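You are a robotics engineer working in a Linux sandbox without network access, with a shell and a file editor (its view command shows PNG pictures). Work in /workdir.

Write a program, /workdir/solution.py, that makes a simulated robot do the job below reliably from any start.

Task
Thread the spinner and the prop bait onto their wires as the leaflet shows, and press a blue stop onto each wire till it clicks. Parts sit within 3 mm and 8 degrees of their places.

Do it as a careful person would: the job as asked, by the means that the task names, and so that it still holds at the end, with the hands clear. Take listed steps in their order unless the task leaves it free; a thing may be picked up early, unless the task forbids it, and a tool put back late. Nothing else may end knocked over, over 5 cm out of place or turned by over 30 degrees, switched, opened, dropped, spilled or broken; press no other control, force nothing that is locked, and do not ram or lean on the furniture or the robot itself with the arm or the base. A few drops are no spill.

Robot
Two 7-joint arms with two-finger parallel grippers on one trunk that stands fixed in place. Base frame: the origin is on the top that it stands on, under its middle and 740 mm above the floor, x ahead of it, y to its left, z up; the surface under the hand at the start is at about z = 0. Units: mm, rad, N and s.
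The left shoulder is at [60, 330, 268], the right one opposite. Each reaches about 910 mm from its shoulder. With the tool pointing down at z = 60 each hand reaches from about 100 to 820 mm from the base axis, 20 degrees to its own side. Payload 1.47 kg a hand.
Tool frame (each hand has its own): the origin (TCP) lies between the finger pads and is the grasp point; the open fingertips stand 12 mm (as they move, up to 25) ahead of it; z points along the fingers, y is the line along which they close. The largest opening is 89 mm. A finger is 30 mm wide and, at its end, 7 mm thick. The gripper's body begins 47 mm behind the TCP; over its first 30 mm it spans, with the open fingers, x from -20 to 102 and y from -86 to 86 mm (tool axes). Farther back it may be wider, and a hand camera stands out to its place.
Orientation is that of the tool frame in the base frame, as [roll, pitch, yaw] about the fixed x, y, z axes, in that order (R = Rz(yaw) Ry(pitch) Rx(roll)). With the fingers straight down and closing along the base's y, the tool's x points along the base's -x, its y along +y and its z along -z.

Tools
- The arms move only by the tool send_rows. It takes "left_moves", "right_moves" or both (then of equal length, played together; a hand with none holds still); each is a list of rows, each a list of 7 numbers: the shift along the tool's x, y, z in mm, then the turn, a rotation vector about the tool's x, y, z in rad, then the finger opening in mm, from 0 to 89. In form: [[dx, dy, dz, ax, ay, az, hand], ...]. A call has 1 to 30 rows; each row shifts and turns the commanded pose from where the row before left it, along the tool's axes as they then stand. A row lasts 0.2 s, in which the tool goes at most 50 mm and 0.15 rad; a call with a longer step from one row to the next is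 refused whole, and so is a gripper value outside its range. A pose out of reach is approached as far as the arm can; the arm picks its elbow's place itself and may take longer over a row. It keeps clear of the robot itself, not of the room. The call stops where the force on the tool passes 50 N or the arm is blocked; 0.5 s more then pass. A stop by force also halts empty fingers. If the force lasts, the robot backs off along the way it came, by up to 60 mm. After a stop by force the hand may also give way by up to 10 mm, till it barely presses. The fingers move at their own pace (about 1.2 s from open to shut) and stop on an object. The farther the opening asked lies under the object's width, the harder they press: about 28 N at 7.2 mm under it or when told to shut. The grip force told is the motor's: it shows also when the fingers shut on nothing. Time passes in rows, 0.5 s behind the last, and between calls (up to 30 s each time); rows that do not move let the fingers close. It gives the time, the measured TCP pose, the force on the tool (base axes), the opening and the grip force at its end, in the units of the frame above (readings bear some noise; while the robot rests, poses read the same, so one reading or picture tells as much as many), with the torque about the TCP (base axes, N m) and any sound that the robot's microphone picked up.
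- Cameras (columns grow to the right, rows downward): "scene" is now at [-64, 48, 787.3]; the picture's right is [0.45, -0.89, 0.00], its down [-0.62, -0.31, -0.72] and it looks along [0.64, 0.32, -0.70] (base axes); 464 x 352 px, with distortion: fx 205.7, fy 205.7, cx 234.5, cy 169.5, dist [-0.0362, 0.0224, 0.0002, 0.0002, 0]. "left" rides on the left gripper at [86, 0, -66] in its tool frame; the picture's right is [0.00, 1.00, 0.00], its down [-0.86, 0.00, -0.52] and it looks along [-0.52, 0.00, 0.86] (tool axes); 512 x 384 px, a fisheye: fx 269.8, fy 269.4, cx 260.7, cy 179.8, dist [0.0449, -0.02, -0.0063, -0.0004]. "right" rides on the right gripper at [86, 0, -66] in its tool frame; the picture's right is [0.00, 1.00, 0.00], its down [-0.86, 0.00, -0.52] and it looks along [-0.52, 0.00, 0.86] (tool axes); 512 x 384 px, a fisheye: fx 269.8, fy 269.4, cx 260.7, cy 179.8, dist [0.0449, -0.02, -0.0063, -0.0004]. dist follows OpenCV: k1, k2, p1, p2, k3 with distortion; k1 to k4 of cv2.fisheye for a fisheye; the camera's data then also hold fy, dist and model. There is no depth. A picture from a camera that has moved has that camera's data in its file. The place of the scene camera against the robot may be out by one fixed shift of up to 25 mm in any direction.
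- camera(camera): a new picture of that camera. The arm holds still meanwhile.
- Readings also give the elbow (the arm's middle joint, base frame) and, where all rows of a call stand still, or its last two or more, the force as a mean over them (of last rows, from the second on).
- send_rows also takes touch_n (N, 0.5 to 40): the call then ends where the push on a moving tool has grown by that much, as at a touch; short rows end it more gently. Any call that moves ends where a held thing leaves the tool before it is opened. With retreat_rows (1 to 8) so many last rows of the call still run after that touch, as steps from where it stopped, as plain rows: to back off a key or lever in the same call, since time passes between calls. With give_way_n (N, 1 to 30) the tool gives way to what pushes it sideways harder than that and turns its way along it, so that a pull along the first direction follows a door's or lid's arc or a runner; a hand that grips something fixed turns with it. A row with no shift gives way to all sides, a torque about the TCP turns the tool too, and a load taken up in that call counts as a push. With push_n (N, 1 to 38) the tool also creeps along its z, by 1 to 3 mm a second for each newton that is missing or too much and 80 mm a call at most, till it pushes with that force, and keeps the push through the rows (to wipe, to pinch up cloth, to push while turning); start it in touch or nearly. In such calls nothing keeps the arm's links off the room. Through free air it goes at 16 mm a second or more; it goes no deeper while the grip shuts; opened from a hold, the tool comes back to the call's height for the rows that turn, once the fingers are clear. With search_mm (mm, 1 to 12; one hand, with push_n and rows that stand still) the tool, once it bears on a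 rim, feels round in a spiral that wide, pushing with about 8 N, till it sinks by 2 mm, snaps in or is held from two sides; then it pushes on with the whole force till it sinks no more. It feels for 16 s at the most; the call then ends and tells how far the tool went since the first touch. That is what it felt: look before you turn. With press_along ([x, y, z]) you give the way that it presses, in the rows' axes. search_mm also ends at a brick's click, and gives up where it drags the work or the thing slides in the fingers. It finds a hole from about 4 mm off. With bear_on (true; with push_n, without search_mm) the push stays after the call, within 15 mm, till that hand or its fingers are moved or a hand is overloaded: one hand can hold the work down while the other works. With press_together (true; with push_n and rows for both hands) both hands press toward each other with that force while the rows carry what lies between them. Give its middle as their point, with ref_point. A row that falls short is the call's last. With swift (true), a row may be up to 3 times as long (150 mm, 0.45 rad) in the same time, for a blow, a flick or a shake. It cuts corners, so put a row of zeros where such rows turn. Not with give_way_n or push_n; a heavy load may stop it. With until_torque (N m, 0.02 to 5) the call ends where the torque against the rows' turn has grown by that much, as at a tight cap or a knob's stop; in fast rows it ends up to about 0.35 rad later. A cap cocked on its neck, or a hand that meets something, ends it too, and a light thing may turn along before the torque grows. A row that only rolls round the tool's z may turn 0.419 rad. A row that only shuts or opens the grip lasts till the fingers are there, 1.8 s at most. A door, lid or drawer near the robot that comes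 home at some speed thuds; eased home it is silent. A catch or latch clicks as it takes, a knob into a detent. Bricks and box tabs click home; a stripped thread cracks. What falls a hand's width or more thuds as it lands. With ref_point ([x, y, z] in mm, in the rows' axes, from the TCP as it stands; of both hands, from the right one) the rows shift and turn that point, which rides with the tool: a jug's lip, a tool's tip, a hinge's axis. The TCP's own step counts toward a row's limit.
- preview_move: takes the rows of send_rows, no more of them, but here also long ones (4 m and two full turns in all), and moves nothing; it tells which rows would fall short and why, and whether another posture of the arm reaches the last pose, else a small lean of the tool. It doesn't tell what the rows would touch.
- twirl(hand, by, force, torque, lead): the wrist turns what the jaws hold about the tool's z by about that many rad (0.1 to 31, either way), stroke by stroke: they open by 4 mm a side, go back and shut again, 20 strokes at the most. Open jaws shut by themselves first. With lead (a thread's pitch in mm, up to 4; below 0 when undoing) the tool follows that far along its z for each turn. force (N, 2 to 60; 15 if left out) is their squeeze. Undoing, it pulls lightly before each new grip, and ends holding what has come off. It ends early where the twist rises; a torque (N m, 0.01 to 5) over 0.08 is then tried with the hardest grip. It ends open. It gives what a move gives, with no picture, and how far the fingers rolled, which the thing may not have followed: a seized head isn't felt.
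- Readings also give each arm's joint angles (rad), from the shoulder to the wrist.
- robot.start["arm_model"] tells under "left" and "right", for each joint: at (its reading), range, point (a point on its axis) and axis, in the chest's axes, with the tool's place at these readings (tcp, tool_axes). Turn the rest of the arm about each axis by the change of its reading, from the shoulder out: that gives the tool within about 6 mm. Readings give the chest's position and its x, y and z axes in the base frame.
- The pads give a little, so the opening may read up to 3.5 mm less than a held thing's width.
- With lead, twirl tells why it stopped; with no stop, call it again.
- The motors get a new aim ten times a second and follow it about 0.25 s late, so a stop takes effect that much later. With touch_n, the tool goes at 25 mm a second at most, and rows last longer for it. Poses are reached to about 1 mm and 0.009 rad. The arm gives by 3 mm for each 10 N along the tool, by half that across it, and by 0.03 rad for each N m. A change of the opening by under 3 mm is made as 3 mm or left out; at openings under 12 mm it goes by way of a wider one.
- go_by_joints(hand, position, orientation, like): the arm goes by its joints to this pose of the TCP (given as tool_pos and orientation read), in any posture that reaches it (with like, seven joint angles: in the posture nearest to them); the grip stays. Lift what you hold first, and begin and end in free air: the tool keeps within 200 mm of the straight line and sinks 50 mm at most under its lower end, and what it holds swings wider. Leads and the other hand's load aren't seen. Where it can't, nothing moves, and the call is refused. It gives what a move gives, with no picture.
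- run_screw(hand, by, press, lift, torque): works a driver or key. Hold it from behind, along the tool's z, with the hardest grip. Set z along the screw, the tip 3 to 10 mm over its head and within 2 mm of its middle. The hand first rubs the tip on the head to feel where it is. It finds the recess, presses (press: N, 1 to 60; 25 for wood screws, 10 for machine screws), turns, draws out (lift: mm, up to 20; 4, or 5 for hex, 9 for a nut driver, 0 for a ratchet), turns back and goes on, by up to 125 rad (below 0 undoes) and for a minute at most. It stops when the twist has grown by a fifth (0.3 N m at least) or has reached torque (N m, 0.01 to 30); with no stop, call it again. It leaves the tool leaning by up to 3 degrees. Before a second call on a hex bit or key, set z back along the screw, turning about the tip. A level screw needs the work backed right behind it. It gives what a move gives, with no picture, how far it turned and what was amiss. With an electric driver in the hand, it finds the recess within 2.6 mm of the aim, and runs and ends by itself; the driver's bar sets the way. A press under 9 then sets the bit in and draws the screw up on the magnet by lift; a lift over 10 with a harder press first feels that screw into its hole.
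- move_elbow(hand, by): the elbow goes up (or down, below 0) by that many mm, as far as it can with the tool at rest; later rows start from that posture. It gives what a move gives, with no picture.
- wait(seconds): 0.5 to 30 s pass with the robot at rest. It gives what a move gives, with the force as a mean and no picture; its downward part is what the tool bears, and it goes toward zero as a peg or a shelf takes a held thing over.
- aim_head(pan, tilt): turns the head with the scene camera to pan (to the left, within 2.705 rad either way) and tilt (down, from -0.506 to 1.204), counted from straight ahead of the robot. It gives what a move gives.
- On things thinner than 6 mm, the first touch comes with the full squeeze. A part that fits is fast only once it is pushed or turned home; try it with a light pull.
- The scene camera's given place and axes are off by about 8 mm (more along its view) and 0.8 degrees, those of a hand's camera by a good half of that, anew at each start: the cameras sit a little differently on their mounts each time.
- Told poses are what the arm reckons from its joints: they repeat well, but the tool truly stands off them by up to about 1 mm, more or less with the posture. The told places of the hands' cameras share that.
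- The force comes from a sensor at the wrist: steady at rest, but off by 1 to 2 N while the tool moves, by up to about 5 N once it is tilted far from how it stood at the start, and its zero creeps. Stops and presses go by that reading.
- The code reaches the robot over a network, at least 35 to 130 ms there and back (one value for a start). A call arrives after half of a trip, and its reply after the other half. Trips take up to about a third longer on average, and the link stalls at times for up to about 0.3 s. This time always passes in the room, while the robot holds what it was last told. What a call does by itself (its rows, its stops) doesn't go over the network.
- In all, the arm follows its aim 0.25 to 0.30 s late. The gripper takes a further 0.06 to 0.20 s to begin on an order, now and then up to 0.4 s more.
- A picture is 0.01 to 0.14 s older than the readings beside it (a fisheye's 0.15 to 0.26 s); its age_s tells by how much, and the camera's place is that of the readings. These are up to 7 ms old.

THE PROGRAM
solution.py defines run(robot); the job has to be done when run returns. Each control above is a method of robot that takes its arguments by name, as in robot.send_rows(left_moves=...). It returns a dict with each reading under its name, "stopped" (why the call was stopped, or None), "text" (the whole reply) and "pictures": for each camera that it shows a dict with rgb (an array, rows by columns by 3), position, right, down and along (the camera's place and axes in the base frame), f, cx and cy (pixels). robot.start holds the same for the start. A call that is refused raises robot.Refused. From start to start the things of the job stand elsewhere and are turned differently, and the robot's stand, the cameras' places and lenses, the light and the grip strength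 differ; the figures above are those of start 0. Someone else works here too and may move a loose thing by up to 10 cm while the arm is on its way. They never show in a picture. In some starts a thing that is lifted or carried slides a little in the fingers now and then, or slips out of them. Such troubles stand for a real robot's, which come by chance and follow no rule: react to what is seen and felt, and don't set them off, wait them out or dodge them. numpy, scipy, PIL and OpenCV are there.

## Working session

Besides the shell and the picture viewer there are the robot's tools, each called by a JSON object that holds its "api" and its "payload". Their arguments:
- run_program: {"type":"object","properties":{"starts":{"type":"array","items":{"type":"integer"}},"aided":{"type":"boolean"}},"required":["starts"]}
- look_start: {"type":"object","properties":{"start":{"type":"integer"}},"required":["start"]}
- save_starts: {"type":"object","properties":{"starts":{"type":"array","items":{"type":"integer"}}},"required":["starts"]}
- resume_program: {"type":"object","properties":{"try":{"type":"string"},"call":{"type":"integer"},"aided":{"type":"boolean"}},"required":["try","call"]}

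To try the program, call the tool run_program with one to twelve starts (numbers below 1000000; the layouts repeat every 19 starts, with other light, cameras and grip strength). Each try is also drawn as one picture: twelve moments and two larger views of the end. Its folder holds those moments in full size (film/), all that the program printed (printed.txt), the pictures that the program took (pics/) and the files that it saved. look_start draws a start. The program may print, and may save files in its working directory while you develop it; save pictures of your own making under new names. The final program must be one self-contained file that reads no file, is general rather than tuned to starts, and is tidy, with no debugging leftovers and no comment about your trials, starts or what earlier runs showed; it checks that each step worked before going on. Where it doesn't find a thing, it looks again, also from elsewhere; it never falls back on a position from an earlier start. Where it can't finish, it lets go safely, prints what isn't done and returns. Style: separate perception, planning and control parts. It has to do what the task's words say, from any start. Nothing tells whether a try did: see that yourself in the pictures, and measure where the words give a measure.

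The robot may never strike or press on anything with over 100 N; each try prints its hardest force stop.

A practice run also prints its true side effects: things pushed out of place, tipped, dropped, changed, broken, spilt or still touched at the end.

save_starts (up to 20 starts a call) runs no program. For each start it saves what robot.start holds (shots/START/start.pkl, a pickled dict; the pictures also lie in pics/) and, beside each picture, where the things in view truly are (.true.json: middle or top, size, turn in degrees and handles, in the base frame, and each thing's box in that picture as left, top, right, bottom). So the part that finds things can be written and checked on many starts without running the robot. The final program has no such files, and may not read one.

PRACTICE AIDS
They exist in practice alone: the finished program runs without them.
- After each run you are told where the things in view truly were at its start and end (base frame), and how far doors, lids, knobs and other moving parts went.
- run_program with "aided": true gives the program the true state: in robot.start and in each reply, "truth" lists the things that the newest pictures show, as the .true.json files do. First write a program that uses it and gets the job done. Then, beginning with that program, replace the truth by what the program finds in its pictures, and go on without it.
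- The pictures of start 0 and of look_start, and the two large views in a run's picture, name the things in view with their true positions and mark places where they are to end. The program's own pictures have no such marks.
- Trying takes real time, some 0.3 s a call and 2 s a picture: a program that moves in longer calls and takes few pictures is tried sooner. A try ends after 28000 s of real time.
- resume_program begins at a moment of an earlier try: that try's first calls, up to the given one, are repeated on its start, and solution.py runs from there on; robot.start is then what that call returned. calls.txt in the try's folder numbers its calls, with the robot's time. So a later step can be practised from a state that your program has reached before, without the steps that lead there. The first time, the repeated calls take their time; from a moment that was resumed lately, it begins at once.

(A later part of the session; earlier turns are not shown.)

```bash
cd /workdir; cat src/a_geometry.py src/b_camera.py src/c_hand.py src/d_things.py src/d_zfixtures.py
```

```text
"""Threads a spinner and a prop bait onto the two wires of their holder and caps both wires.

The file has five parts: geometry, the models of the parts, perception, planning and control.
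Lengths are in mm, angles in rad, forces in N; places are in the robot's base frame.
"""
import itertools
import math
from dataclasses import dataclass, field, replace
from functools import cached_property

import cv2
import numpy as np
from scipy import ndimage
from scipy.optimize import least_squares
from scipy.spatial import ConvexHull, Delaunay, cKDTree
from scipy.spatial.transform import Rotation

# ======================================================================================
# Geometry
# ======================================================================================

UP = np.array([0.0, 0.0, 1.0])


def unit(v):
    v = np.asarray(v, float)
    return v / np.maximum(np.linalg.norm(v, axis=-1, keepdims=True), 1e-12)


def norm(v):
    return float(np.linalg.norm(v))


def wrap(angle, period=2 * math.pi):
    return (angle + period / 2) % period - period / 2


def heading(azimuth):
    return np.array([math.cos(azimuth), math.sin(azimuth), 0.0])


def azimuth_of(v):
    return math.atan2(v[1], v[0])


def angle_between(a, b):
    return math.acos(float(np.clip(unit(a) @ unit(b), -1, 1)))


def turn(rotvec):
    return cv2.Rodrigues(np.asarray(rotvec, float))[0]


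def rotvec_of(matrix):
    return Rotation.from_matrix(matrix).as_rotvec()


def turn_onto(a, b):
    """The least turn that takes direction a to direction b."""
    axis = np.cross(a, b)
    if norm(axis) < 1e-9:
        return np.eye(3) if np.dot(a, b) > 0 else turn(frame_along(a)[:, 0] * math.pi)
    return turn(unit(axis) * angle_between(a, b))


def frame_along(z, hint=(1.0, 0.0, 0.0)):
    """Axes whose third is z and whose first lies as near to the hint as it can."""
    z = unit(z)
    x = np.asarray(hint, float) - z * (z @ hint)
    if norm(x) < 1e-3:
        x = np.cross(z, [0.0, 1.0, 0.0]) if abs(z[1]) < 0.9 else np.cross(z, UP)
    x = unit(x)
    return np.column_stack([x, np.cross(z, x), z])


def tool_axes(azimuth, lean):
    """Tool axes with level jaws, the fingers leaning toward the azimuth and the camera on that side."""
    h = heading(azimuth)
    z = h * math.sin(lean) - UP * math.cos(lean)
    x = h * math.cos(lean) + UP * math.sin(lean)
    return np.column_stack([x, np.cross(z, x), z])


@dataclass(frozen=True)
class Pose:
    p: np.ndarray
    R: np.ndarray

    def __matmul__(self, other):
        return Pose(self.p + self.R @ other.p, self.R @ other.R)

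    def inverse(self):
        return Pose(-self.R.T @ self.p, self.R.T)

    def apply(self, points):
        return np.asarray(points) @ self.R.T + self.p

    def local(self, points):
        return (np.asarray(points) - self.p) @ self.R

    def shifted(self, by):
        return Pose(self.p + by, self.R)

    def toward(self, other, share):
        return Pose(self.p + (other.p - self.p) * share,
                    self.R @ turn(rotvec_of(self.R.T @ other.R) * share))

    def gap(self, other):
        """Distance and angle to another pose."""
        return norm(other.p - self.p), norm(rotvec_of(self.R.T @ other.R))


@dataclass(frozen=True)
class Lens:
    """OpenCV's fisheye model."""
    focal: np.ndarray
    centre: np.ndarray
    dist: np.ndarray

    def _radius(self, theta):
        t2 = theta * theta
        k = self.dist
        return theta * (1 + t2 * (k[0] + t2 * (k[1] + t2 * (k[2] + t2 * k[3]))))

    def project(self, points):
        off_axis = np.maximum(np.hypot(points[..., 0], points[..., 1]), 1e-9)
        theta = np.arctan2(off_axis, points[..., 2])
        radius = self._radius(np.minimum(theta, 1.25)) + 3 * np.maximum(theta - 1.25, 0)
        return points[..., :2] * (radius / off_axis)[..., None] * self.focal + self.centre

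    def rays(self, pixels):
        xy = (np.asarray(pixels, float) - self.centre) / self.focal
        radius = np.maximum(np.linalg.norm(xy, axis=-1), 1e-9)
        theta = np.linspace(0, 1.25, 800)
        theta = np.interp(radius, self._radius(theta), theta)
        return np.concatenate([xy * (np.sin(theta) / radius)[..., None], np.cos(theta)[..., None]], -1)

# ======================================================================================
# Models of the hand and of the things
# ======================================================================================

CAMERA_PITCH = 0.544
CAMERA_MOUNT = Pose(np.array([86.7, 0.0, -66.65]),
                    turn([0.0, -CAMERA_PITCH, 0.0]) @ turn([0.0, 0.0, math.pi / 2]))
PAD_HALF_WIDTH = 15.0


def tip_reach(opening):
    """How far the fingertips stand ahead of the TCP: they ride on 55 mm links."""
    return math.sqrt(55.0 ** 2 - (opening / 2 - 9.6) ** 2) - 30.0


def finger_boxes(opening):
    """Both fingers with their links, as (low corner, high corner) in the tool frame."""
    y, tip = opening / 2, tip_reach(opening)
    side = [((-15, y, tip - 40), (15, y + 7, tip - 0.7)),
            ((-9, y, tip - 40), (9, y + 14, tip - 11)),
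            ((-13, y, tip - 58), (13, y + 30, tip - 38)),
            ((-13, 0, -75), (13, min(y + 53, 86), tip - 56))]
    mirrored = [((lo[0], -hi[1], lo[2]), (hi[0], -lo[1], hi[2])) for lo, hi in side]
    return np.array(side + mirrored, float)


def finger_outline(opening):
    """Points on the fingers' outline as the hand's camera sees it, and the outline's directions there."""
    y, tip = opening / 2, tip_reach(opening)
    lines = [((10, y, tip - 1.7), (-11, y, tip - 1.7), 8), ((-15, y, tip - 4), (-15, y, tip - 30), 8),
             ((15, y + 6, tip - 2.3), (15, y + 3, tip - 2.3), 3), ((15, y + 7, tip - 9), (15, y + 7, tip - 2), 4)]
    if opening < 60:
        lines.append(((7, y + 14, tip - 27), (7, y + 14, tip - 20), 4))
    points, directions = [], []
    for side, (a, b, count) in itertools.product((1, -1), lines):
        a, b = np.multiply(a, [1, side, 1]), np.multiply(b, [1, side, 1])
        points.append(np.linspace(a, b, count))
        directions.append(np.tile(unit(b - a) * side, (count, 1)))
    return np.vstack(points), np.vstack(directions)


PALM_BOXES = np.array([((-22, -56, -77), (22, 56, -47)),
                       ((-38, -56, -185), (40, 56, -77)),
                       ((-58, -24, -119), (-30, 24, -78)),
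                       ((40, -8, -125), (80, 8, -85)),
                       ((70, -18, -102), (112, 18, -62))], float)


def box_corners(boxes):
    pick = np.array(list(itertools.product((0, 1), repeat=3)))
    return boxes[:, pick, np.arange(3)]


def box_distance(points, boxes):
    """Each point's signed distance from the nearest box."""
    out = np.abs(points[..., None, :] - boxes.mean(1)) - (boxes[:, 1] - boxes[:, 0]) / 2
    return (np.linalg.norm(np.maximum(out, 0), axis=-1) + np.minimum(out.max(-1), 0)).min(-1)


def lathe(*profile, around=18):
    """Points on a body of revolution about z, from (height, radius) pairs."""
    a = np.linspace(0, 2 * math.pi, around, endpoint=False)
    return np.vstack([np.column_stack([r * np.cos(a), r * np.sin(a), np.full(around, z)]) for z, r in profile])


def leaf(root, tip, width, twist=0.0, taper=0.0, bulge=0.0):
    """Points on an oval blade from its root to its tip."""
    along = (np.array(tip, float) - root) / 2
    across = turn(unit(along) * twist) @ [0.0, width / 2, 0.0]
    normal = unit(np.cross(along, across))
    a = np.linspace(0, 2 * math.pi, 24, endpoint=False)[:, None]
    rim = np.cos(a) * along + np.sin(a) * (1 + taper * np.cos(a)) * across
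    return np.vstack([rim, 0.6 * rim[::2] + bulge * normal]) + root + along


@dataclass(frozen=True, eq=False)
class Kind:
    """A kind of part. Its frame has z along the bore, upward as threaded, with the origin at the foot."""
    name: str
    colour: str
    pieces: tuple               # convex pieces in the part's colour
    height: float
    grip_heights: tuple         # where the pads may take it, the best place first
    grip_width: float
    marks: tuple = ()           # convex pieces that are white, grey or black
    mouths: tuple = (1, -1)     # the ends at which the bore can be seen: top, foot
    either_way_up: bool = False
    yaw_period: float = 0.0     # 0 where the turn about the bore cannot be seen
    winged: bool = False        # the jaws must close across the part's x
    usual_match: float = 0.86   # how well its outline can be expected to fit
    rest_tilt: float = 0.0      # about the part's y, when it stands on a flat top

    @cached_property
    def outline(self):
        return np.vstack(self.pieces + self.marks)

    @cached_property
    def middle(self):
        return (self.outline.min(0) + self.outline.max(0)) / 2

    @cached_property
    def radius(self):
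        return float(np.linalg.norm(self.outline - self.middle, axis=1).max())

    @cached_property
    def colour_centre(self):
        """The middle of what shows in the part's colour."""
        sizes = [ConvexHull(piece, qhull_options="QJ").area for piece in self.pieces]
        return np.average([piece.mean(0) for piece in self.pieces], axis=0, weights=sizes)

    @cached_property
    def skin(self):
        """Points about 2 mm apart all over the part."""
        points = [self.outline]
        for piece in self.pieces + self.marks:
            corners = piece[ConvexHull(piece, qhull_options="QJ").simplices]
            shares = np.random.default_rng(0).dirichlet(np.ones(3), 40)
            points.append((shares @ corners).reshape(-1, 3))
        points = np.vstack(points)
        return points[np.unique(np.round(points / 1.8), axis=0, return_index=True)[1]]


def bead(name, colour, radius):
    shape = lathe(*[(7 + z, radius * math.sqrt(1 - (z / 9.4) ** 2)) for z in (-7, -5, -2.6, 0, 2.6, 5, 7)])
    return Kind(name, colour, (shape,), 14, (7,), 14.2, either_way_up=True)


MOUTH_RADIUS = 2.4
HUB = lathe((0, 5.5), (12, 5.5))
RED_BEAD = bead("red bead", "red", 7.1)
WHITE_BEAD = bead("white bead", "plain", 7.5)
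STOP = Kind("stop", "blue", (lathe((0, 5.9), (11.5, 5.9), (13.2, 5.3), (14, 4.2)),), 14, (7, 9.5), 12.1, mouths=(-1,))
BULLET = Kind("bullet weight", "brass", (lathe((0, 6.8), (2, 7.2), (14, 7.2), (21, 6.4), (27, 4.9)),),
              27, (12, 17), 14)
HEAD = Kind("head", "yellow", (lathe((0, 11.2), (2, 12.4), (12, 12.5), (17, 11.2), (21.5, 8.8), (25, 5.5)),),
            25, (10, 13), 25.2, yaw_period=math.pi,
            marks=tuple(lathe((12, 4), (13.4, 3.6), around=10)[:, [0, 2, 1]] * [1, s, 1] + 10.5 * UP for s in (1, -1)))
BODY = Kind("striped body", "green",
            (lathe((0, 5.5), (8, 8.3), (19, 11.2), (30, 12.5), (42, 12.5), (47, 11.6), (48, 10.3)),), 48, (32, 38), 24.2)
SKIRT = Kind("skirt", "orange", (lathe((0, 12.8), (12, 12.0), (22, 10.0), (30, 7.6)),), 42, (36,), 14.4,
             marks=(lathe((30, 6.3), (42, 6.3)),), mouths=(), usual_match=0.7)
BLADE = Kind("spinner blade", "brass", (HUB, leaf((5.5, 0, 10), (34, 0, -17.5), 24, taper=0.18, bulge=1.5)),
             12, (6,), 10.5, yaw_period=2 * math.pi, winged=True, rest_tilt=-0.40)
PROPELLER = Kind("propeller", "plain", (HUB,) + tuple(leaf((5 * s, 0, 6), (27.3 * s, 0, 6), 13.5, 0.55 * s * s, 0.1)
                                                    for s in (1, -1)),
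                 12, (7,), 10.5, either_way_up=True, yaw_period=math.pi, winged=True)
KINDS = (RED_BEAD, WHITE_BEAD, STOP, BULLET, HEAD, BODY, SKIRT, BLADE, PROPELLER)


@dataclass(frozen=True, eq=False)
class Part:
    """A part as it was seen: its pose, how much of its outline the pictures bear out, and the fit's cost."""
    kind: Kind
    pose: Pose
    match: float = 1.0
    cost: float = 0.0

    @property
    def middle(self):
        return self.pose.apply(self.kind.middle)

    @property
    def axis(self):
        return self.pose.R[:, 2]

    @cached_property
    def skin(self):
        return self.pose.apply(self.kind.skin)

    @property
    def upright(self):
        return (abs(self.axis[2]) if self.kind.either_way_up else self.axis[2]) > 0.6

    @property
    def inverted(self):
        return self.axis[2] < -0.6 and not self.kind.either_way_up

    @property
    def yaw(self):
        return azimuth_of(self.pose.R[:, 0])

    @property
    def both_ways(self):
        """The poses in which the part may count as the right way up."""
        flip = Pose(self.kind.height * UP, turn([math.pi, 0, 0]))
        return (self.pose, self.pose @ flip) if self.kind.either_way_up else (self.pose,)


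def grid_points(xs, ys, zs):
    return np.stack(np.meshgrid(xs, ys, zs), -1).reshape(-1, 3).astype(float)


def slab_points(half_length, half_width, top, cell=2.5):
    return grid_points(np.linspace(-half_length, half_length, int(2 * half_length / cell) + 1),
                       np.linspace(-half_width, half_width, int(2 * half_width / cell) + 1), [top])


@dataclass(frozen=True)
class Wire:
    name: str
    offset: float       # along the holder
    tip: float


SPINNER, PROP_BAIT = WIRES = Wire("spinner", -50, 162), Wire("prop bait", 50, 176)
STEPS = ((PROPELLER, PROP_BAIT), (SKIRT, SPINNER), (WHITE_BEAD, PROP_BAIT), (BULLET, SPINNER), (BODY, PROP_BAIT),
         (RED_BEAD, SPINNER), (RED_BEAD, PROP_BAIT), (BLADE, SPINNER), (HEAD, PROP_BAIT), (WHITE_BEAD, SPINNER),
         (PROPELLER, PROP_BAIT), (STOP, SPINNER), (STOP, PROP_BAIT))
STOP_DEPTH = 7.0        # how far a stop reaches down over its wire's tip


@dataclass(frozen=True)
class Holder:
    """The wires' plate. Its x runs from the spinner's wire to the prop bait's; the labels lie toward -y."""
    pose: Pose
    HALF = (90.0, 40.0)
    TOP = 14.0
    SEAT = 40.0

    @property
    def yaw(self):
        return azimuth_of(self.pose.R[:, 0])

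    def on_wire(self, wire, z):
        return self.pose.apply([wire.offset, 0.0, 0.0]) + np.multiply.outer(z, UP)

    def covers(self, places, margin=0.0):
        return (np.abs(self.pose.local(places)[..., :2]) < np.add(self.HALF, margin)).all(-1)

    @property
    def faces(self):
        corners = np.array([(1, 1, 0), (-1, 1, 0), (-1, -1, 0), (1, -1, 0)]) * [self.HALF[0] + 1.5, self.HALF[1] + 1.5, 0]
        return [self.pose.apply(corners + z * UP) for z in (0, self.TOP / 2, self.TOP)]

    def wire_points(self, wire):
        return self.on_wire(wire, np.arange(self.SEAT - 10, wire.tip + 1, 2.0))

    @property
    def points(self):
        clamps = [slab_points(13, 10, z) + [wire.offset, 0, 0] for wire in WIRES for z in (22, 30)]
        return self.pose.apply(np.vstack([slab_points(*self.HALF, self.TOP)] + clamps))


@dataclass(frozen=True)
class Board:
    """A parts board, x along its length. Each pin is listed as x, y and the greatest height of its boss."""
    pose: Pose
    pins: tuple
    HALF = (125.0, 62.5)
    TOP = 12.0
    PIN_LENGTH = 8.0
    PATTERNS = (((-95, 30, 5), (-95, -30, 5), (-33, 12, 22), (30.5, 30, 5), (30.5, -30, 5), (94, 30, 5), (94, -30, 5)),
                ((-95, 30, 5), (-95, -30, 5), (93, 30, 5), (93, -30, 5), (-29, 0, 8), (32, 0, 8)))

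    def covers(self, places, margin=0.0):
        return (np.abs(self.pose.local(places)[..., :2]) < np.add(self.HALF, margin)).all(-1)

    def pin_places(self, z):
        return self.pose.apply(np.array([(x, y, z) for x, y, _ in self.pins], float))

    def bosses_under(self, place):
        """The heights of the bosses within a part's reach of this place."""
        near = np.linalg.norm(self.pin_places(0)[:, :2] - place[:2], axis=1) < 6
        return [boss for (_, _, boss), is_near in zip(self.pins, near) if is_near]

    @property
    def points(self):
        pins = [lathe(*[(self.TOP + z, 4.0 if z <= boss else 0.8) for z in np.arange(1, boss + self.PIN_LENGTH + 1, 2)],
                      around=8) + [x, y, 0] for x, y, boss in self.pins]
        return self.pose.apply(np.vstack([slab_points(*self.HALF, self.TOP)] + pins))


@dataclass(frozen=True)
class OtherBoard:
    """A board of another job, full of brass spacers that could pass for parts of this one."""
    pose: Pose
    HALF = (114.0, 51.0)

    def covers(self, places):
        return (np.abs(self.pose.local(places)[..., :2]) < self.HALF).all(-1)

    @property
    def points(self):
        x, y = self.HALF
        return self.pose.apply(np.vstack([slab_points(x, y, Board.TOP)] + [
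            slab_points(x - 12, y - 14, z, 5.0) for z in (28, 45, 62)]))


@dataclass(frozen=True)
class Leaflet:
    """The standing leaflet. The origin is the middle of its front edge, and y leads in under it."""
    pose: Pose
    HALF_WIDTH = 210.0
    RIDGE = (141.0, 265.0)

    @property
    def faces(self):
        w, (depth, height) = self.HALF_WIDTH + 4, self.RIDGE
        slopes = [[(-w, y, 0), (w, y, 0), (w, depth, height), (-w, depth, height)] for y in (-3, 195)]
        return [self.pose.apply(np.array(corners, float)) for corners in slopes + [
            [(-w, -3, 0), (w, -3, 0), (w, 195, 0), (-w, 195, 0)]]]

    @property
    def points(self):
        x, share, _ = grid_points(np.arange(-self.HALF_WIDTH, self.HALF_WIDTH + 1, 4), np.linspace(0, 1, 76), [0]).T
        return self.pose.apply(np.column_stack([x, share * self.RIDGE[0], share * self.RIDGE[1]]))


@dataclass
class Scene:
    """All that is known to be on the bench."""
    holder: Holder
    boards: list
    other_board: OtherBoard
    leaflet: Leaflet
    clutter: np.ndarray                             # points on things that have no part in the job
    footprints: np.ndarray = None
    loose: list = field(default_factory=list)       # parts that wait to be threaded
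    stacks: dict = field(default_factory=lambda: {wire: [] for wire in WIRES})      # parts in the holder's frame

    def ground(self, places):
        return np.max([top.TOP * top.covers(places) for top in self.boards + [self.holder]], 0)

    def stack_top(self, wire):
        return Holder.SEAT + sum(part.kind.height for part in self.stacks[wire])

    def seat(self, kind, wire):
        """The height at which the foot of the wire's next part comes to rest."""
        return wire.tip - STOP_DEPTH if kind is STOP else self.stack_top(wire)

    def on_bench(self, places):
        """Which places lie among the things that were seen to stand on the bench."""
        return Delaunay(self.footprints[:, :2]).find_simplex(places[:, :2]) >= 0

    def threaded(self, wires=WIRES):
        return [replace(part, pose=self.holder.pose @ part.pose) for wire in wires for part in self.stacks[wire]]

    def obstacles(self, but=None):
        """Points on everything but one part."""
        things = [self.holder, self.leaflet, self.other_board] + self.boards
        points = [thing.points for thing in things if thing] + [self.clutter]
        points += [self.holder.wire_points(wire) for wire in WIRES]
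        points += [part.skin for part in self.loose if part is not but]
        points += [self.holder.pose.apply(part.skin) for wire in WIRES for part in self.stacks[wire] if part is not but]
        return np.vstack(points)
```

```bash
cd /workdir; cat src/e_view.py src/f_fit.py src/g_plan.py
```

```text
# ======================================================================================
# Perception
# ======================================================================================

WOOD = np.array([1.24, 1.0, 0.73])
WOOD_CHROMA = np.array([0.075, 0.082])
# For each colour: its hue about the wood's chroma, the hue's tolerance, and how far from the wood it lies.
COLOURS = {"red": (-0.27, 0.28, 0.24), "orange": (0.27, 0.28, 0.17), "brass": (1.40, 0.95, 0.085),
           "yellow": (1.62, 0.40, 0.14), "green": (2.50, 0.45, 0.16), "blue": (-2.05, 0.45, 0.26),
           "plain": (-2.32, 0.60, 0.075)}


def ramp(x, zero, one):
    return np.clip((x - zero) / (one - zero), 0, 1)


def sample(image, pixels):
    """Bilinear samples at (..., 2) pixels; zero outside the picture."""
    flat = np.asarray(pixels, np.float32).reshape(-1, 2)
    grid = np.resize(flat, (len(flat) // 512 + 1, 512, 2))
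    values = cv2.remap(image, grid, None, cv2.INTER_LINEAR)
    return values.reshape((-1,) + image.shape[2:])[:len(flat)].reshape(np.shape(pixels)[:-1] + image.shape[2:])


def disc(diameter):
    size = int(diameter) // 2 * 2 + 1
    return cv2.getStructuringElement(cv2.MORPH_ELLIPSE, (size, size))


@dataclass
class Eye:
    """The hand's camera: its seat in the tool frame, and the gains that undo its colour cast."""
    mount: Pose = CAMERA_MOUNT
    gains: np.ndarray = field(default_factory=lambda: np.ones(3))

    def balance(self, views):
        """Sets the gains so that the bench, which fills the warmer half of the pictures, takes the colour WOOD."""
        pixels = np.vstack([view.raw[20:200:4, 60:-60:4].reshape(-1, 3) for view in views]).astype(float)
        pixels = pixels[pixels[:, 1] > 30]
        cast = np.log(pixels[:, [0, 2]].clip(1) / pixels[:, 1:2])
        warmth = cast[:, 0] - cast[:, 1]
        mode = np.median(cast[warmth > np.median(warmth)], 0)
        for _ in range(4):
            mode = np.median(cast[np.linalg.norm(cast - mode, axis=1) < 0.12], 0)
        self.gains = WOOD / np.exp([mode[0], 0, mode[1]])


class View:
    """One picture of the hand's camera, with the maps that are worked out from it."""

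    def __init__(self, picture, tool, opening, eye):
        self.picture = picture
        self.raw = np.asarray(picture["rgb"])
        self.lens = Lens(np.array([picture["f"], picture["fy"]]), np.array([picture["cx"], picture["cy"]]),
                         np.array(picture["dist"]))
        self.tool = tool
        self.opening = opening
        self.eye = eye
        self._members = {}

    def afresh(self):
        """The same view without the maps that were worked out before the camera was known."""
        return View(self.picture, self.tool, self.opening, self.eye)

    @property
    def camera(self):
        return self.tool @ self.eye.mount

    def project(self, points):
        return self.lens.project(self.camera.local(points))

    def rays(self, pixels):
        return self.lens.rays(pixels) @ self.camera.R.T

    def on_level(self, pixels, z):
        """Where the rays of these pixels meet the level z."""
        rays, origin = self.rays(pixels), self.camera.p
        return origin + rays * ((z - origin[2]) / np.minimum(rays[..., 2], -0.05))[..., None]

    def scale(self, point):
        """Pixels to a mm at this point."""
        return float(self.lens.focal[0] / norm(point - self.camera.p))

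    def sees(self, points):
        return sample(self.clear, self.project(points)) > 0.9

    def shadow(self, faces):
        """1 on the pixels that show any of these flat faces, each given by its corners."""
        mask = np.zeros(self.raw.shape[:2], np.float32)
        for corners in faces:
            rim = np.vstack([np.linspace(a, b, 24) for a, b in zip(corners, np.roll(corners, -1, 0))])
            cv2.fillPoly(mask, [np.round(self.project(rim) * 8).astype(np.int32)], 1, shift=3)
        return mask

    def outline_mask(self, shapes):
        """1 on the pixels within the convex outline of any of these sets of points."""
        mask = np.zeros(self.raw.shape[:2], np.float32)
        for points in shapes:
            cv2.fillConvexPoly(mask, cv2.convexHull(np.round(self.project(points) * 8).astype(np.int32)), 1, shift=3)
        return mask

    @cached_property
    def clear(self):
        """1 where the picture shows the room, 0 on the hand and in the lens's dark corners."""
        boxes = np.concatenate([finger_boxes(self.opening), PALM_BOXES[:1]])
        mask = 1 - self.outline_mask(self.tool.apply(box_corners(boxes)))
        rows, columns = np.indices(mask.shape)
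        mask[np.hypot(columns - self.lens.centre[0], rows - self.lens.centre[1]) > 1.04 * self.lens.focal[0]] = 0
        return cv2.erode(mask, disc(3), borderValue=0)

    @cached_property
    def rgb(self):
        return cv2.GaussianBlur(self.raw.astype(np.float32), (0, 0), 0.6) * self.eye.gains.astype(np.float32)

    @cached_property
    def root_rgb(self):
        """In this, an edge in the shade counts about as much as one in the light."""
        return np.sqrt(self.rgb)

    @cached_property
    def grey(self):
        return self.rgb.mean(2)

    @cached_property
    def light(self):
        return np.log(self.grey + 8)

    @cached_property
    def ink(self):
        """Thin dark marks."""
        return ramp(cv2.morphologyEx(self.light, cv2.MORPH_BLACKHAT, disc(7)), 0.08, 0.4)

    @cached_property
    def warmth(self):
        """Red less blue: high on wood, nil on grey things however bright."""
        return self.rgb[..., 0] - self.rgb[..., 2]

    @cached_property
    def chroma(self):
        return -np.diff(self.rgb, axis=2) / (self.rgb.sum(2, keepdims=True) + 12)

    @cached_property
    def glints(self):
        """The patches that outshine their surroundings, numbered."""
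        around = cv2.medianBlur(self.grey.clip(0, 255).astype(np.uint8), 61) + 8.0
        bright = (self.grey > 1.35 * around) | (self.raw[..., 1] > 225)
        return cv2.connectedComponents(bright.astype(np.uint8))[1].astype(np.float32)

    def _with_glints(self, share):
        """Adds the glints that the colour runs round."""
        rims = cv2.dilate(self.glints, disc(7)).astype(int) * (self.glints == 0)
        ringed = np.bincount(rims.ravel(), share.ravel(), int(self.glints.max()) + 1) > 0.3 * np.bincount(
            rims.ravel(), None, int(self.glints.max()) + 1)
        ringed[0] = False
        return cv2.morphologyEx(np.maximum(share, ringed[self.glints.astype(int)]), cv2.MORPH_CLOSE, disc(5))

    def member(self, colour):
        """For each pixel, the share that has this colour."""
        if colour not in self._members:
            hue, tolerance, full = COLOURS[colour]
            offset = self.chroma - WOOD_CHROMA
            size = np.linalg.norm(offset, axis=2)
            off_hue = np.abs(wrap(np.arctan2(offset[..., 1], offset[..., 0]) - hue))
            share = ramp(size, 0.25 * full, full) * ramp(off_hue, 1.25 * tolerance, 0.75 * tolerance)
            if colour == "plain":
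                share *= ramp(size, 0.2, 0.15)
            if colour == "blue":
                share *= ramp(size, 0.12, 0.16)
            share = share.astype(np.float32)
            if colour in ("brass", "yellow", "green"):
                share = cv2.morphologyEx(self._with_glints(share), cv2.MORPH_OPEN, disc(5))
            self._members[colour] = share.astype(np.float32)
        return self._members[colour]


SWELL_DOUBT = 0.8      # pixels by which blur and light may swell or shrink an outline


def coverage(outline, pixels, blur, swell=0.0):
    """For each pixel, the share that the convex hull of the outline's points covers, swollen by so many pixels."""
    hull = cv2.convexHull(outline.astype(np.float32))[:, 0]
    if len(hull) < 3:
        return np.zeros(len(pixels), np.float32)
    sides = np.roll(hull, -1, 0) - hull
    normals = (sides[:, ::-1] * [1, -1] / np.maximum(np.hypot(*sides.T), 1e-6)[:, None]).astype(np.float32)
    outside = (normals @ pixels.T - (normals * hull).sum(1)[:, None]).max(0)
    return 0.5 - 0.5 * np.tanh((outside - float(swell)) / blur)


class Patch:
    """The piece of a view round one part, to be compared with the part's outline in some pose."""

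    MOUTH = lathe((0, 2.1), around=8)

    def __init__(self, view, kind, middle, hidden=None, margin=4.0):
        self.view, self.kind, self.camera = view, kind, view.camera
        self.scale = view.scale(middle)
        radius = (kind.radius + margin) * self.scale + 3
        step = 1 if radius < 36 else 2
        offsets = np.arange(-int(radius), int(radius) + 1, step)
        grid = np.stack(np.meshgrid(offsets, offsets), -1).reshape(-1, 2)
        grid = (grid[np.hypot(*grid.T) < radius] + np.round(view.project(middle))).astype(np.float32)
        shown = sample(view.clear if hidden is None else view.clear * (1 - hidden), grid) > 0.9
        self.pixels = grid[shown]
        self.colour = sample(view.member(kind.colour), self.pixels)
        self.plain = sample(view.member("plain"), self.pixels)
        self.weight = step / math.sqrt(0.09 * kind.radius * self.scale)
        self.blur = 0.6 + 0.3 * step

    @cached_property
    def spots(self):
        """Dark spots of a bore's size well inside the part's colour."""
        light = np.log(self.view.rgb.max(2) + 8)
        darkness = cv2.morphologyEx(light, cv2.MORPH_BLACKHAT, disc(max(5, 6 * self.scale)))
        solid = cv2.morphologyEx(self.view.member(self.kind.colour), cv2.MORPH_CLOSE, disc(5 * self.scale))
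        inner = cv2.erode(solid, disc(max(3, 3.5 * self.scale)))
        return sample(ramp(darkness, 0.06, 0.25) * inner, self.pixels)

    def _cover(self, seat, points, blur, swell=0.0):
        return coverage(self.view.lens.project(seat.apply(points)), self.pixels, blur, swell)

    def render(self, pose, blur, swell=0.0):
        """What the part covers in its own colour, and what its marks cover."""
        seat = self.camera.inverse() @ pose
        body = np.max([self._cover(seat, piece, blur, swell) for piece in self.kind.pieces], 0)
        marks = np.zeros_like(body)
        for mark in self.kind.marks:
            cover = self._cover(seat, mark, blur)
            facing = unit(seat.R @ (mark.mean(0) - self.kind.colour_centre)) @ -unit(seat.apply(mark.mean(0)))
            marks = np.maximum(marks, cover * (1 - body * ramp(facing, 0.1, -0.3)))
        return body * (1 - marks), marks

    def mouths(self, pose):
        seat = self.camera.inverse() @ pose
        shown = np.zeros(len(self.pixels), np.float32)
        for end in self.kind.mouths:
            facing = ramp(-end * seat.R[:, 2] @ unit(seat.p), 0.3, 0.6)
            if facing > 0:
                shown += facing * self._cover(seat, self.MOUTH + UP * (self.kind.height / 2 + end * (
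                    self.kind.height / 2 - 0.5)), 1.0)
        return shown

    def misfit(self, pose, blur=1.0, swell=0.0):
        body, marks = self.render(pose, self.blur * blur, swell)
        rows = [body - self.colour]
        if self.kind.marks:
            rows.append(0.7 * (marks - self.plain))
        if self.kind.mouths and self.scale > 0.95:
            rows.append(1.5 * (self.mouths(pose) - self.spots))
        return np.concatenate(rows) * self.weight

    def agreement(self, pose):
        """Pixels that both outline and picture give to the part, and pixels that either does."""
        body, marks = self.render(pose, self.blur)
        near = self.render(pose, 4.0)[0] > 0.12
        seen = np.minimum(self.colour * near, 1 - marks)
        return np.array([np.minimum(body, seen).sum(), np.maximum(body, seen).sum()]) * self.weight ** 2


def descend(residuals, size, steps, rounds):
    """Damped Gauss-Newton from zero; gives the parameters and the sum of squares."""
    x = np.zeros(size)
    r = residuals(x)
    for _ in range(rounds):
        J = np.column_stack([(residuals(x + d) - r) / h for d, h in zip(np.diag(steps), steps)])
        step = -np.linalg.solve(J.T @ J + np.diag(1e-3 / steps ** 2), J.T @ r)
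        for share in (1.6, 0.8, 0.25):
            trial = residuals(x + share * step)
            if trial @ trial < r @ r:
                break
        else:
            break
        x, r = x + share * step, trial
        if (np.abs(share * step) < 0.3 * steps).all():
            break
    return x, float(r @ r)


def refine(kind, patches, guess, shift_doubt, turn_doubt, axes=np.eye(3), rounds=6):
    """Fits a part's pose to the patches. The doubts say how far it may leave the guess along and about the axes."""
    middle = guess.apply(kind.middle)
    doubt = np.concatenate([shift_doubt, turn_doubt, [SWELL_DOUBT]])
    free = np.flatnonzero(doubt > 0)
    steps = np.repeat([0.15, 0.015, 0.15], [3, 3, 1])[free]

    def pose_of(x):
        change = np.zeros(7)
        change[free] = x
        R = turn(axes @ change[3:6]) @ guess.R
        return Pose(middle + axes @ change[:3] - R @ kind.middle, R)

    x = np.zeros(len(free))
    for blur, count in ((2.0, 2), (1.0, rounds)):
        def residuals(dx):
            pose = pose_of(x + dx)
            misfits = [patch.misfit(pose, blur, (x + dx)[-1]) for patch in patches]
            return np.concatenate(misfits + [(x + dx) / doubt[free]])
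        dx, cost = descend(residuals, len(free), steps, count)
        x = x + dx
    pose = pose_of(x)
    both, either = np.sum([patch.agreement(pose) for patch in patches], 0)
    return Part(kind, pose, float(both / max(either, 1e-6)), cost)


def resting_axes(kind):
    """The ways in which a part may rest on a level top, each as a list of axes at different turns."""
    def turns(R, period):
        yaws = np.arange(0, period - 0.01, math.pi / 8) if period else [0.0]
        return [turn(UP * yaw) @ R for yaw in yaws]

    ways = {"standing": turns(turn([0, kind.rest_tilt, 0]), kind.yaw_period),
            "lying": turns(turn([math.pi / 2, 0, 0]), math.pi if kind.either_way_up else 2 * math.pi)}
    if not kind.either_way_up:
        ways["inverted"] = turns(turn([math.pi, 0, 0]) @ turn([0, -kind.rest_tilt, 0]), kind.yaw_period)
    return ways


def fit_resting(kind, patches, centre, rounds=6):
    """The best of a part's resting poses, with the middle of its colour near the centre."""
    fits = []
    for way, choices in resting_axes(kind).items():
        guesses = [Pose(centre - R @ kind.colour_centre, R) for R in choices]
        guesses.sort(key=lambda pose: sum(np.square(patch.misfit(pose, 1.5)).sum() for patch in patches))
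        lying = way == "lying"
        lean = 0.2 if kind.winged else 0.03
        for guess in guesses[:2 if lying or kind.winged else 1]:
            doubt = (0.06, 0, 1.0) if lying and not kind.winged else (lean, lean, 1.0 if kind.yaw_period else 0)
            fit = refine(kind, patches, guess, (20, 20, 8), doubt, frame_along(UP, guess.R[:, 0]), rounds)
            fits.append(replace(fit, cost=fit.cost if way == "standing" else 1.15 * fit.cost + 3))
    return min(fits, key=lambda fit: fit.cost)


def flat_pose(place, yaw):
    return Pose(np.array([place[0], place[1], 0.0]), turn(UP * yaw))


def rim_boxes(half_length, half_width, inner, outer):
    """Four boxes that frame a rectangle, from so far outside its edge to so far."""
    a, b = half_length, half_width
    return [(-a, a, b + inner, b + outer), (-a, a, -b - outer, -b - inner),
            (a + inner, a + outer, -b, b), (-a - outer, -a - inner, -b, b)]


class Plan:
    """The bench seen from straight above, put together from views, on a square grid."""

    def __init__(self, views, centre, half_size, cell):
        self.views, self.cell = views, cell
        ticks = np.arange(-half_size, half_size + cell / 2, cell)
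        self.places = np.stack(np.meshgrid(ticks + centre[0], ticks + centre[1]), -1)

    def layer(self, image_of, z):
        """The mean, over the views that show it, of some map of theirs at the level z."""
        points = np.dstack([self.places, np.full(self.places.shape[:2], z)])
        total, weight = 0.0, 1e-3
        for view in self.views:
            pixels = view.project(points)
            steepness = unit(view.camera.p - points)[..., 2]
            share = (sample(view.clear, pixels) > 0.9) * ramp(steepness, 0.45, 0.9)
            total, weight = total + share * sample(image_of(view).astype(np.float32), pixels), weight + share
        return (total / weight).astype(np.float32)

    def _stencil(self, terms, yaw):
        reach = max(math.hypot(max(abs(box[0]), abs(box[1])), max(abs(box[2]), abs(box[3])))
                    for _, boxes in terms for box in boxes)
        ticks = np.arange(-math.ceil(reach / self.cell), math.ceil(reach / self.cell) + 1) * self.cell
        x, y = np.moveaxis(np.stack(np.meshgrid(ticks, ticks), -1) @ turn(UP * yaw)[:2, :2], -1, 0)
        stencil = np.zeros(x.shape, np.float32)
        for weight, boxes in terms:
            inside = np.any([(x >= a) & (x < b) & (y >= c) & (y < d) for a, b, c, d in boxes], 0)
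            stencil += weight * inside / inside.sum()
        return stencil

    def placements(self, pattern, yaws, count=1, apart=0.0):
        """The best places of a pattern as (score, pose). It lists layers, each with weighted sets of boxes."""
        best, best_yaw = np.full(self.places.shape[:2], -np.inf), np.zeros(self.places.shape[:2])
        for yaw in yaws:
            score = sum(cv2.filter2D(layer, -1, self._stencil(terms, yaw), borderType=cv2.BORDER_CONSTANT)
                        for layer, terms in pattern)
            best_yaw[score > best] = yaw
            best = np.maximum(best, score)
        found = []
        for _ in range(count):
            cell = np.unravel_index(np.argmax(best), best.shape)
            pose = flat_pose(self.places[cell], best_yaw[cell])
            found.append((float(best[cell]), pose))
            local = np.abs((self.places - pose.p[:2]) @ pose.R[:2, :2])
            best[(local < apart).all(-1)] = -np.inf
        return found
```

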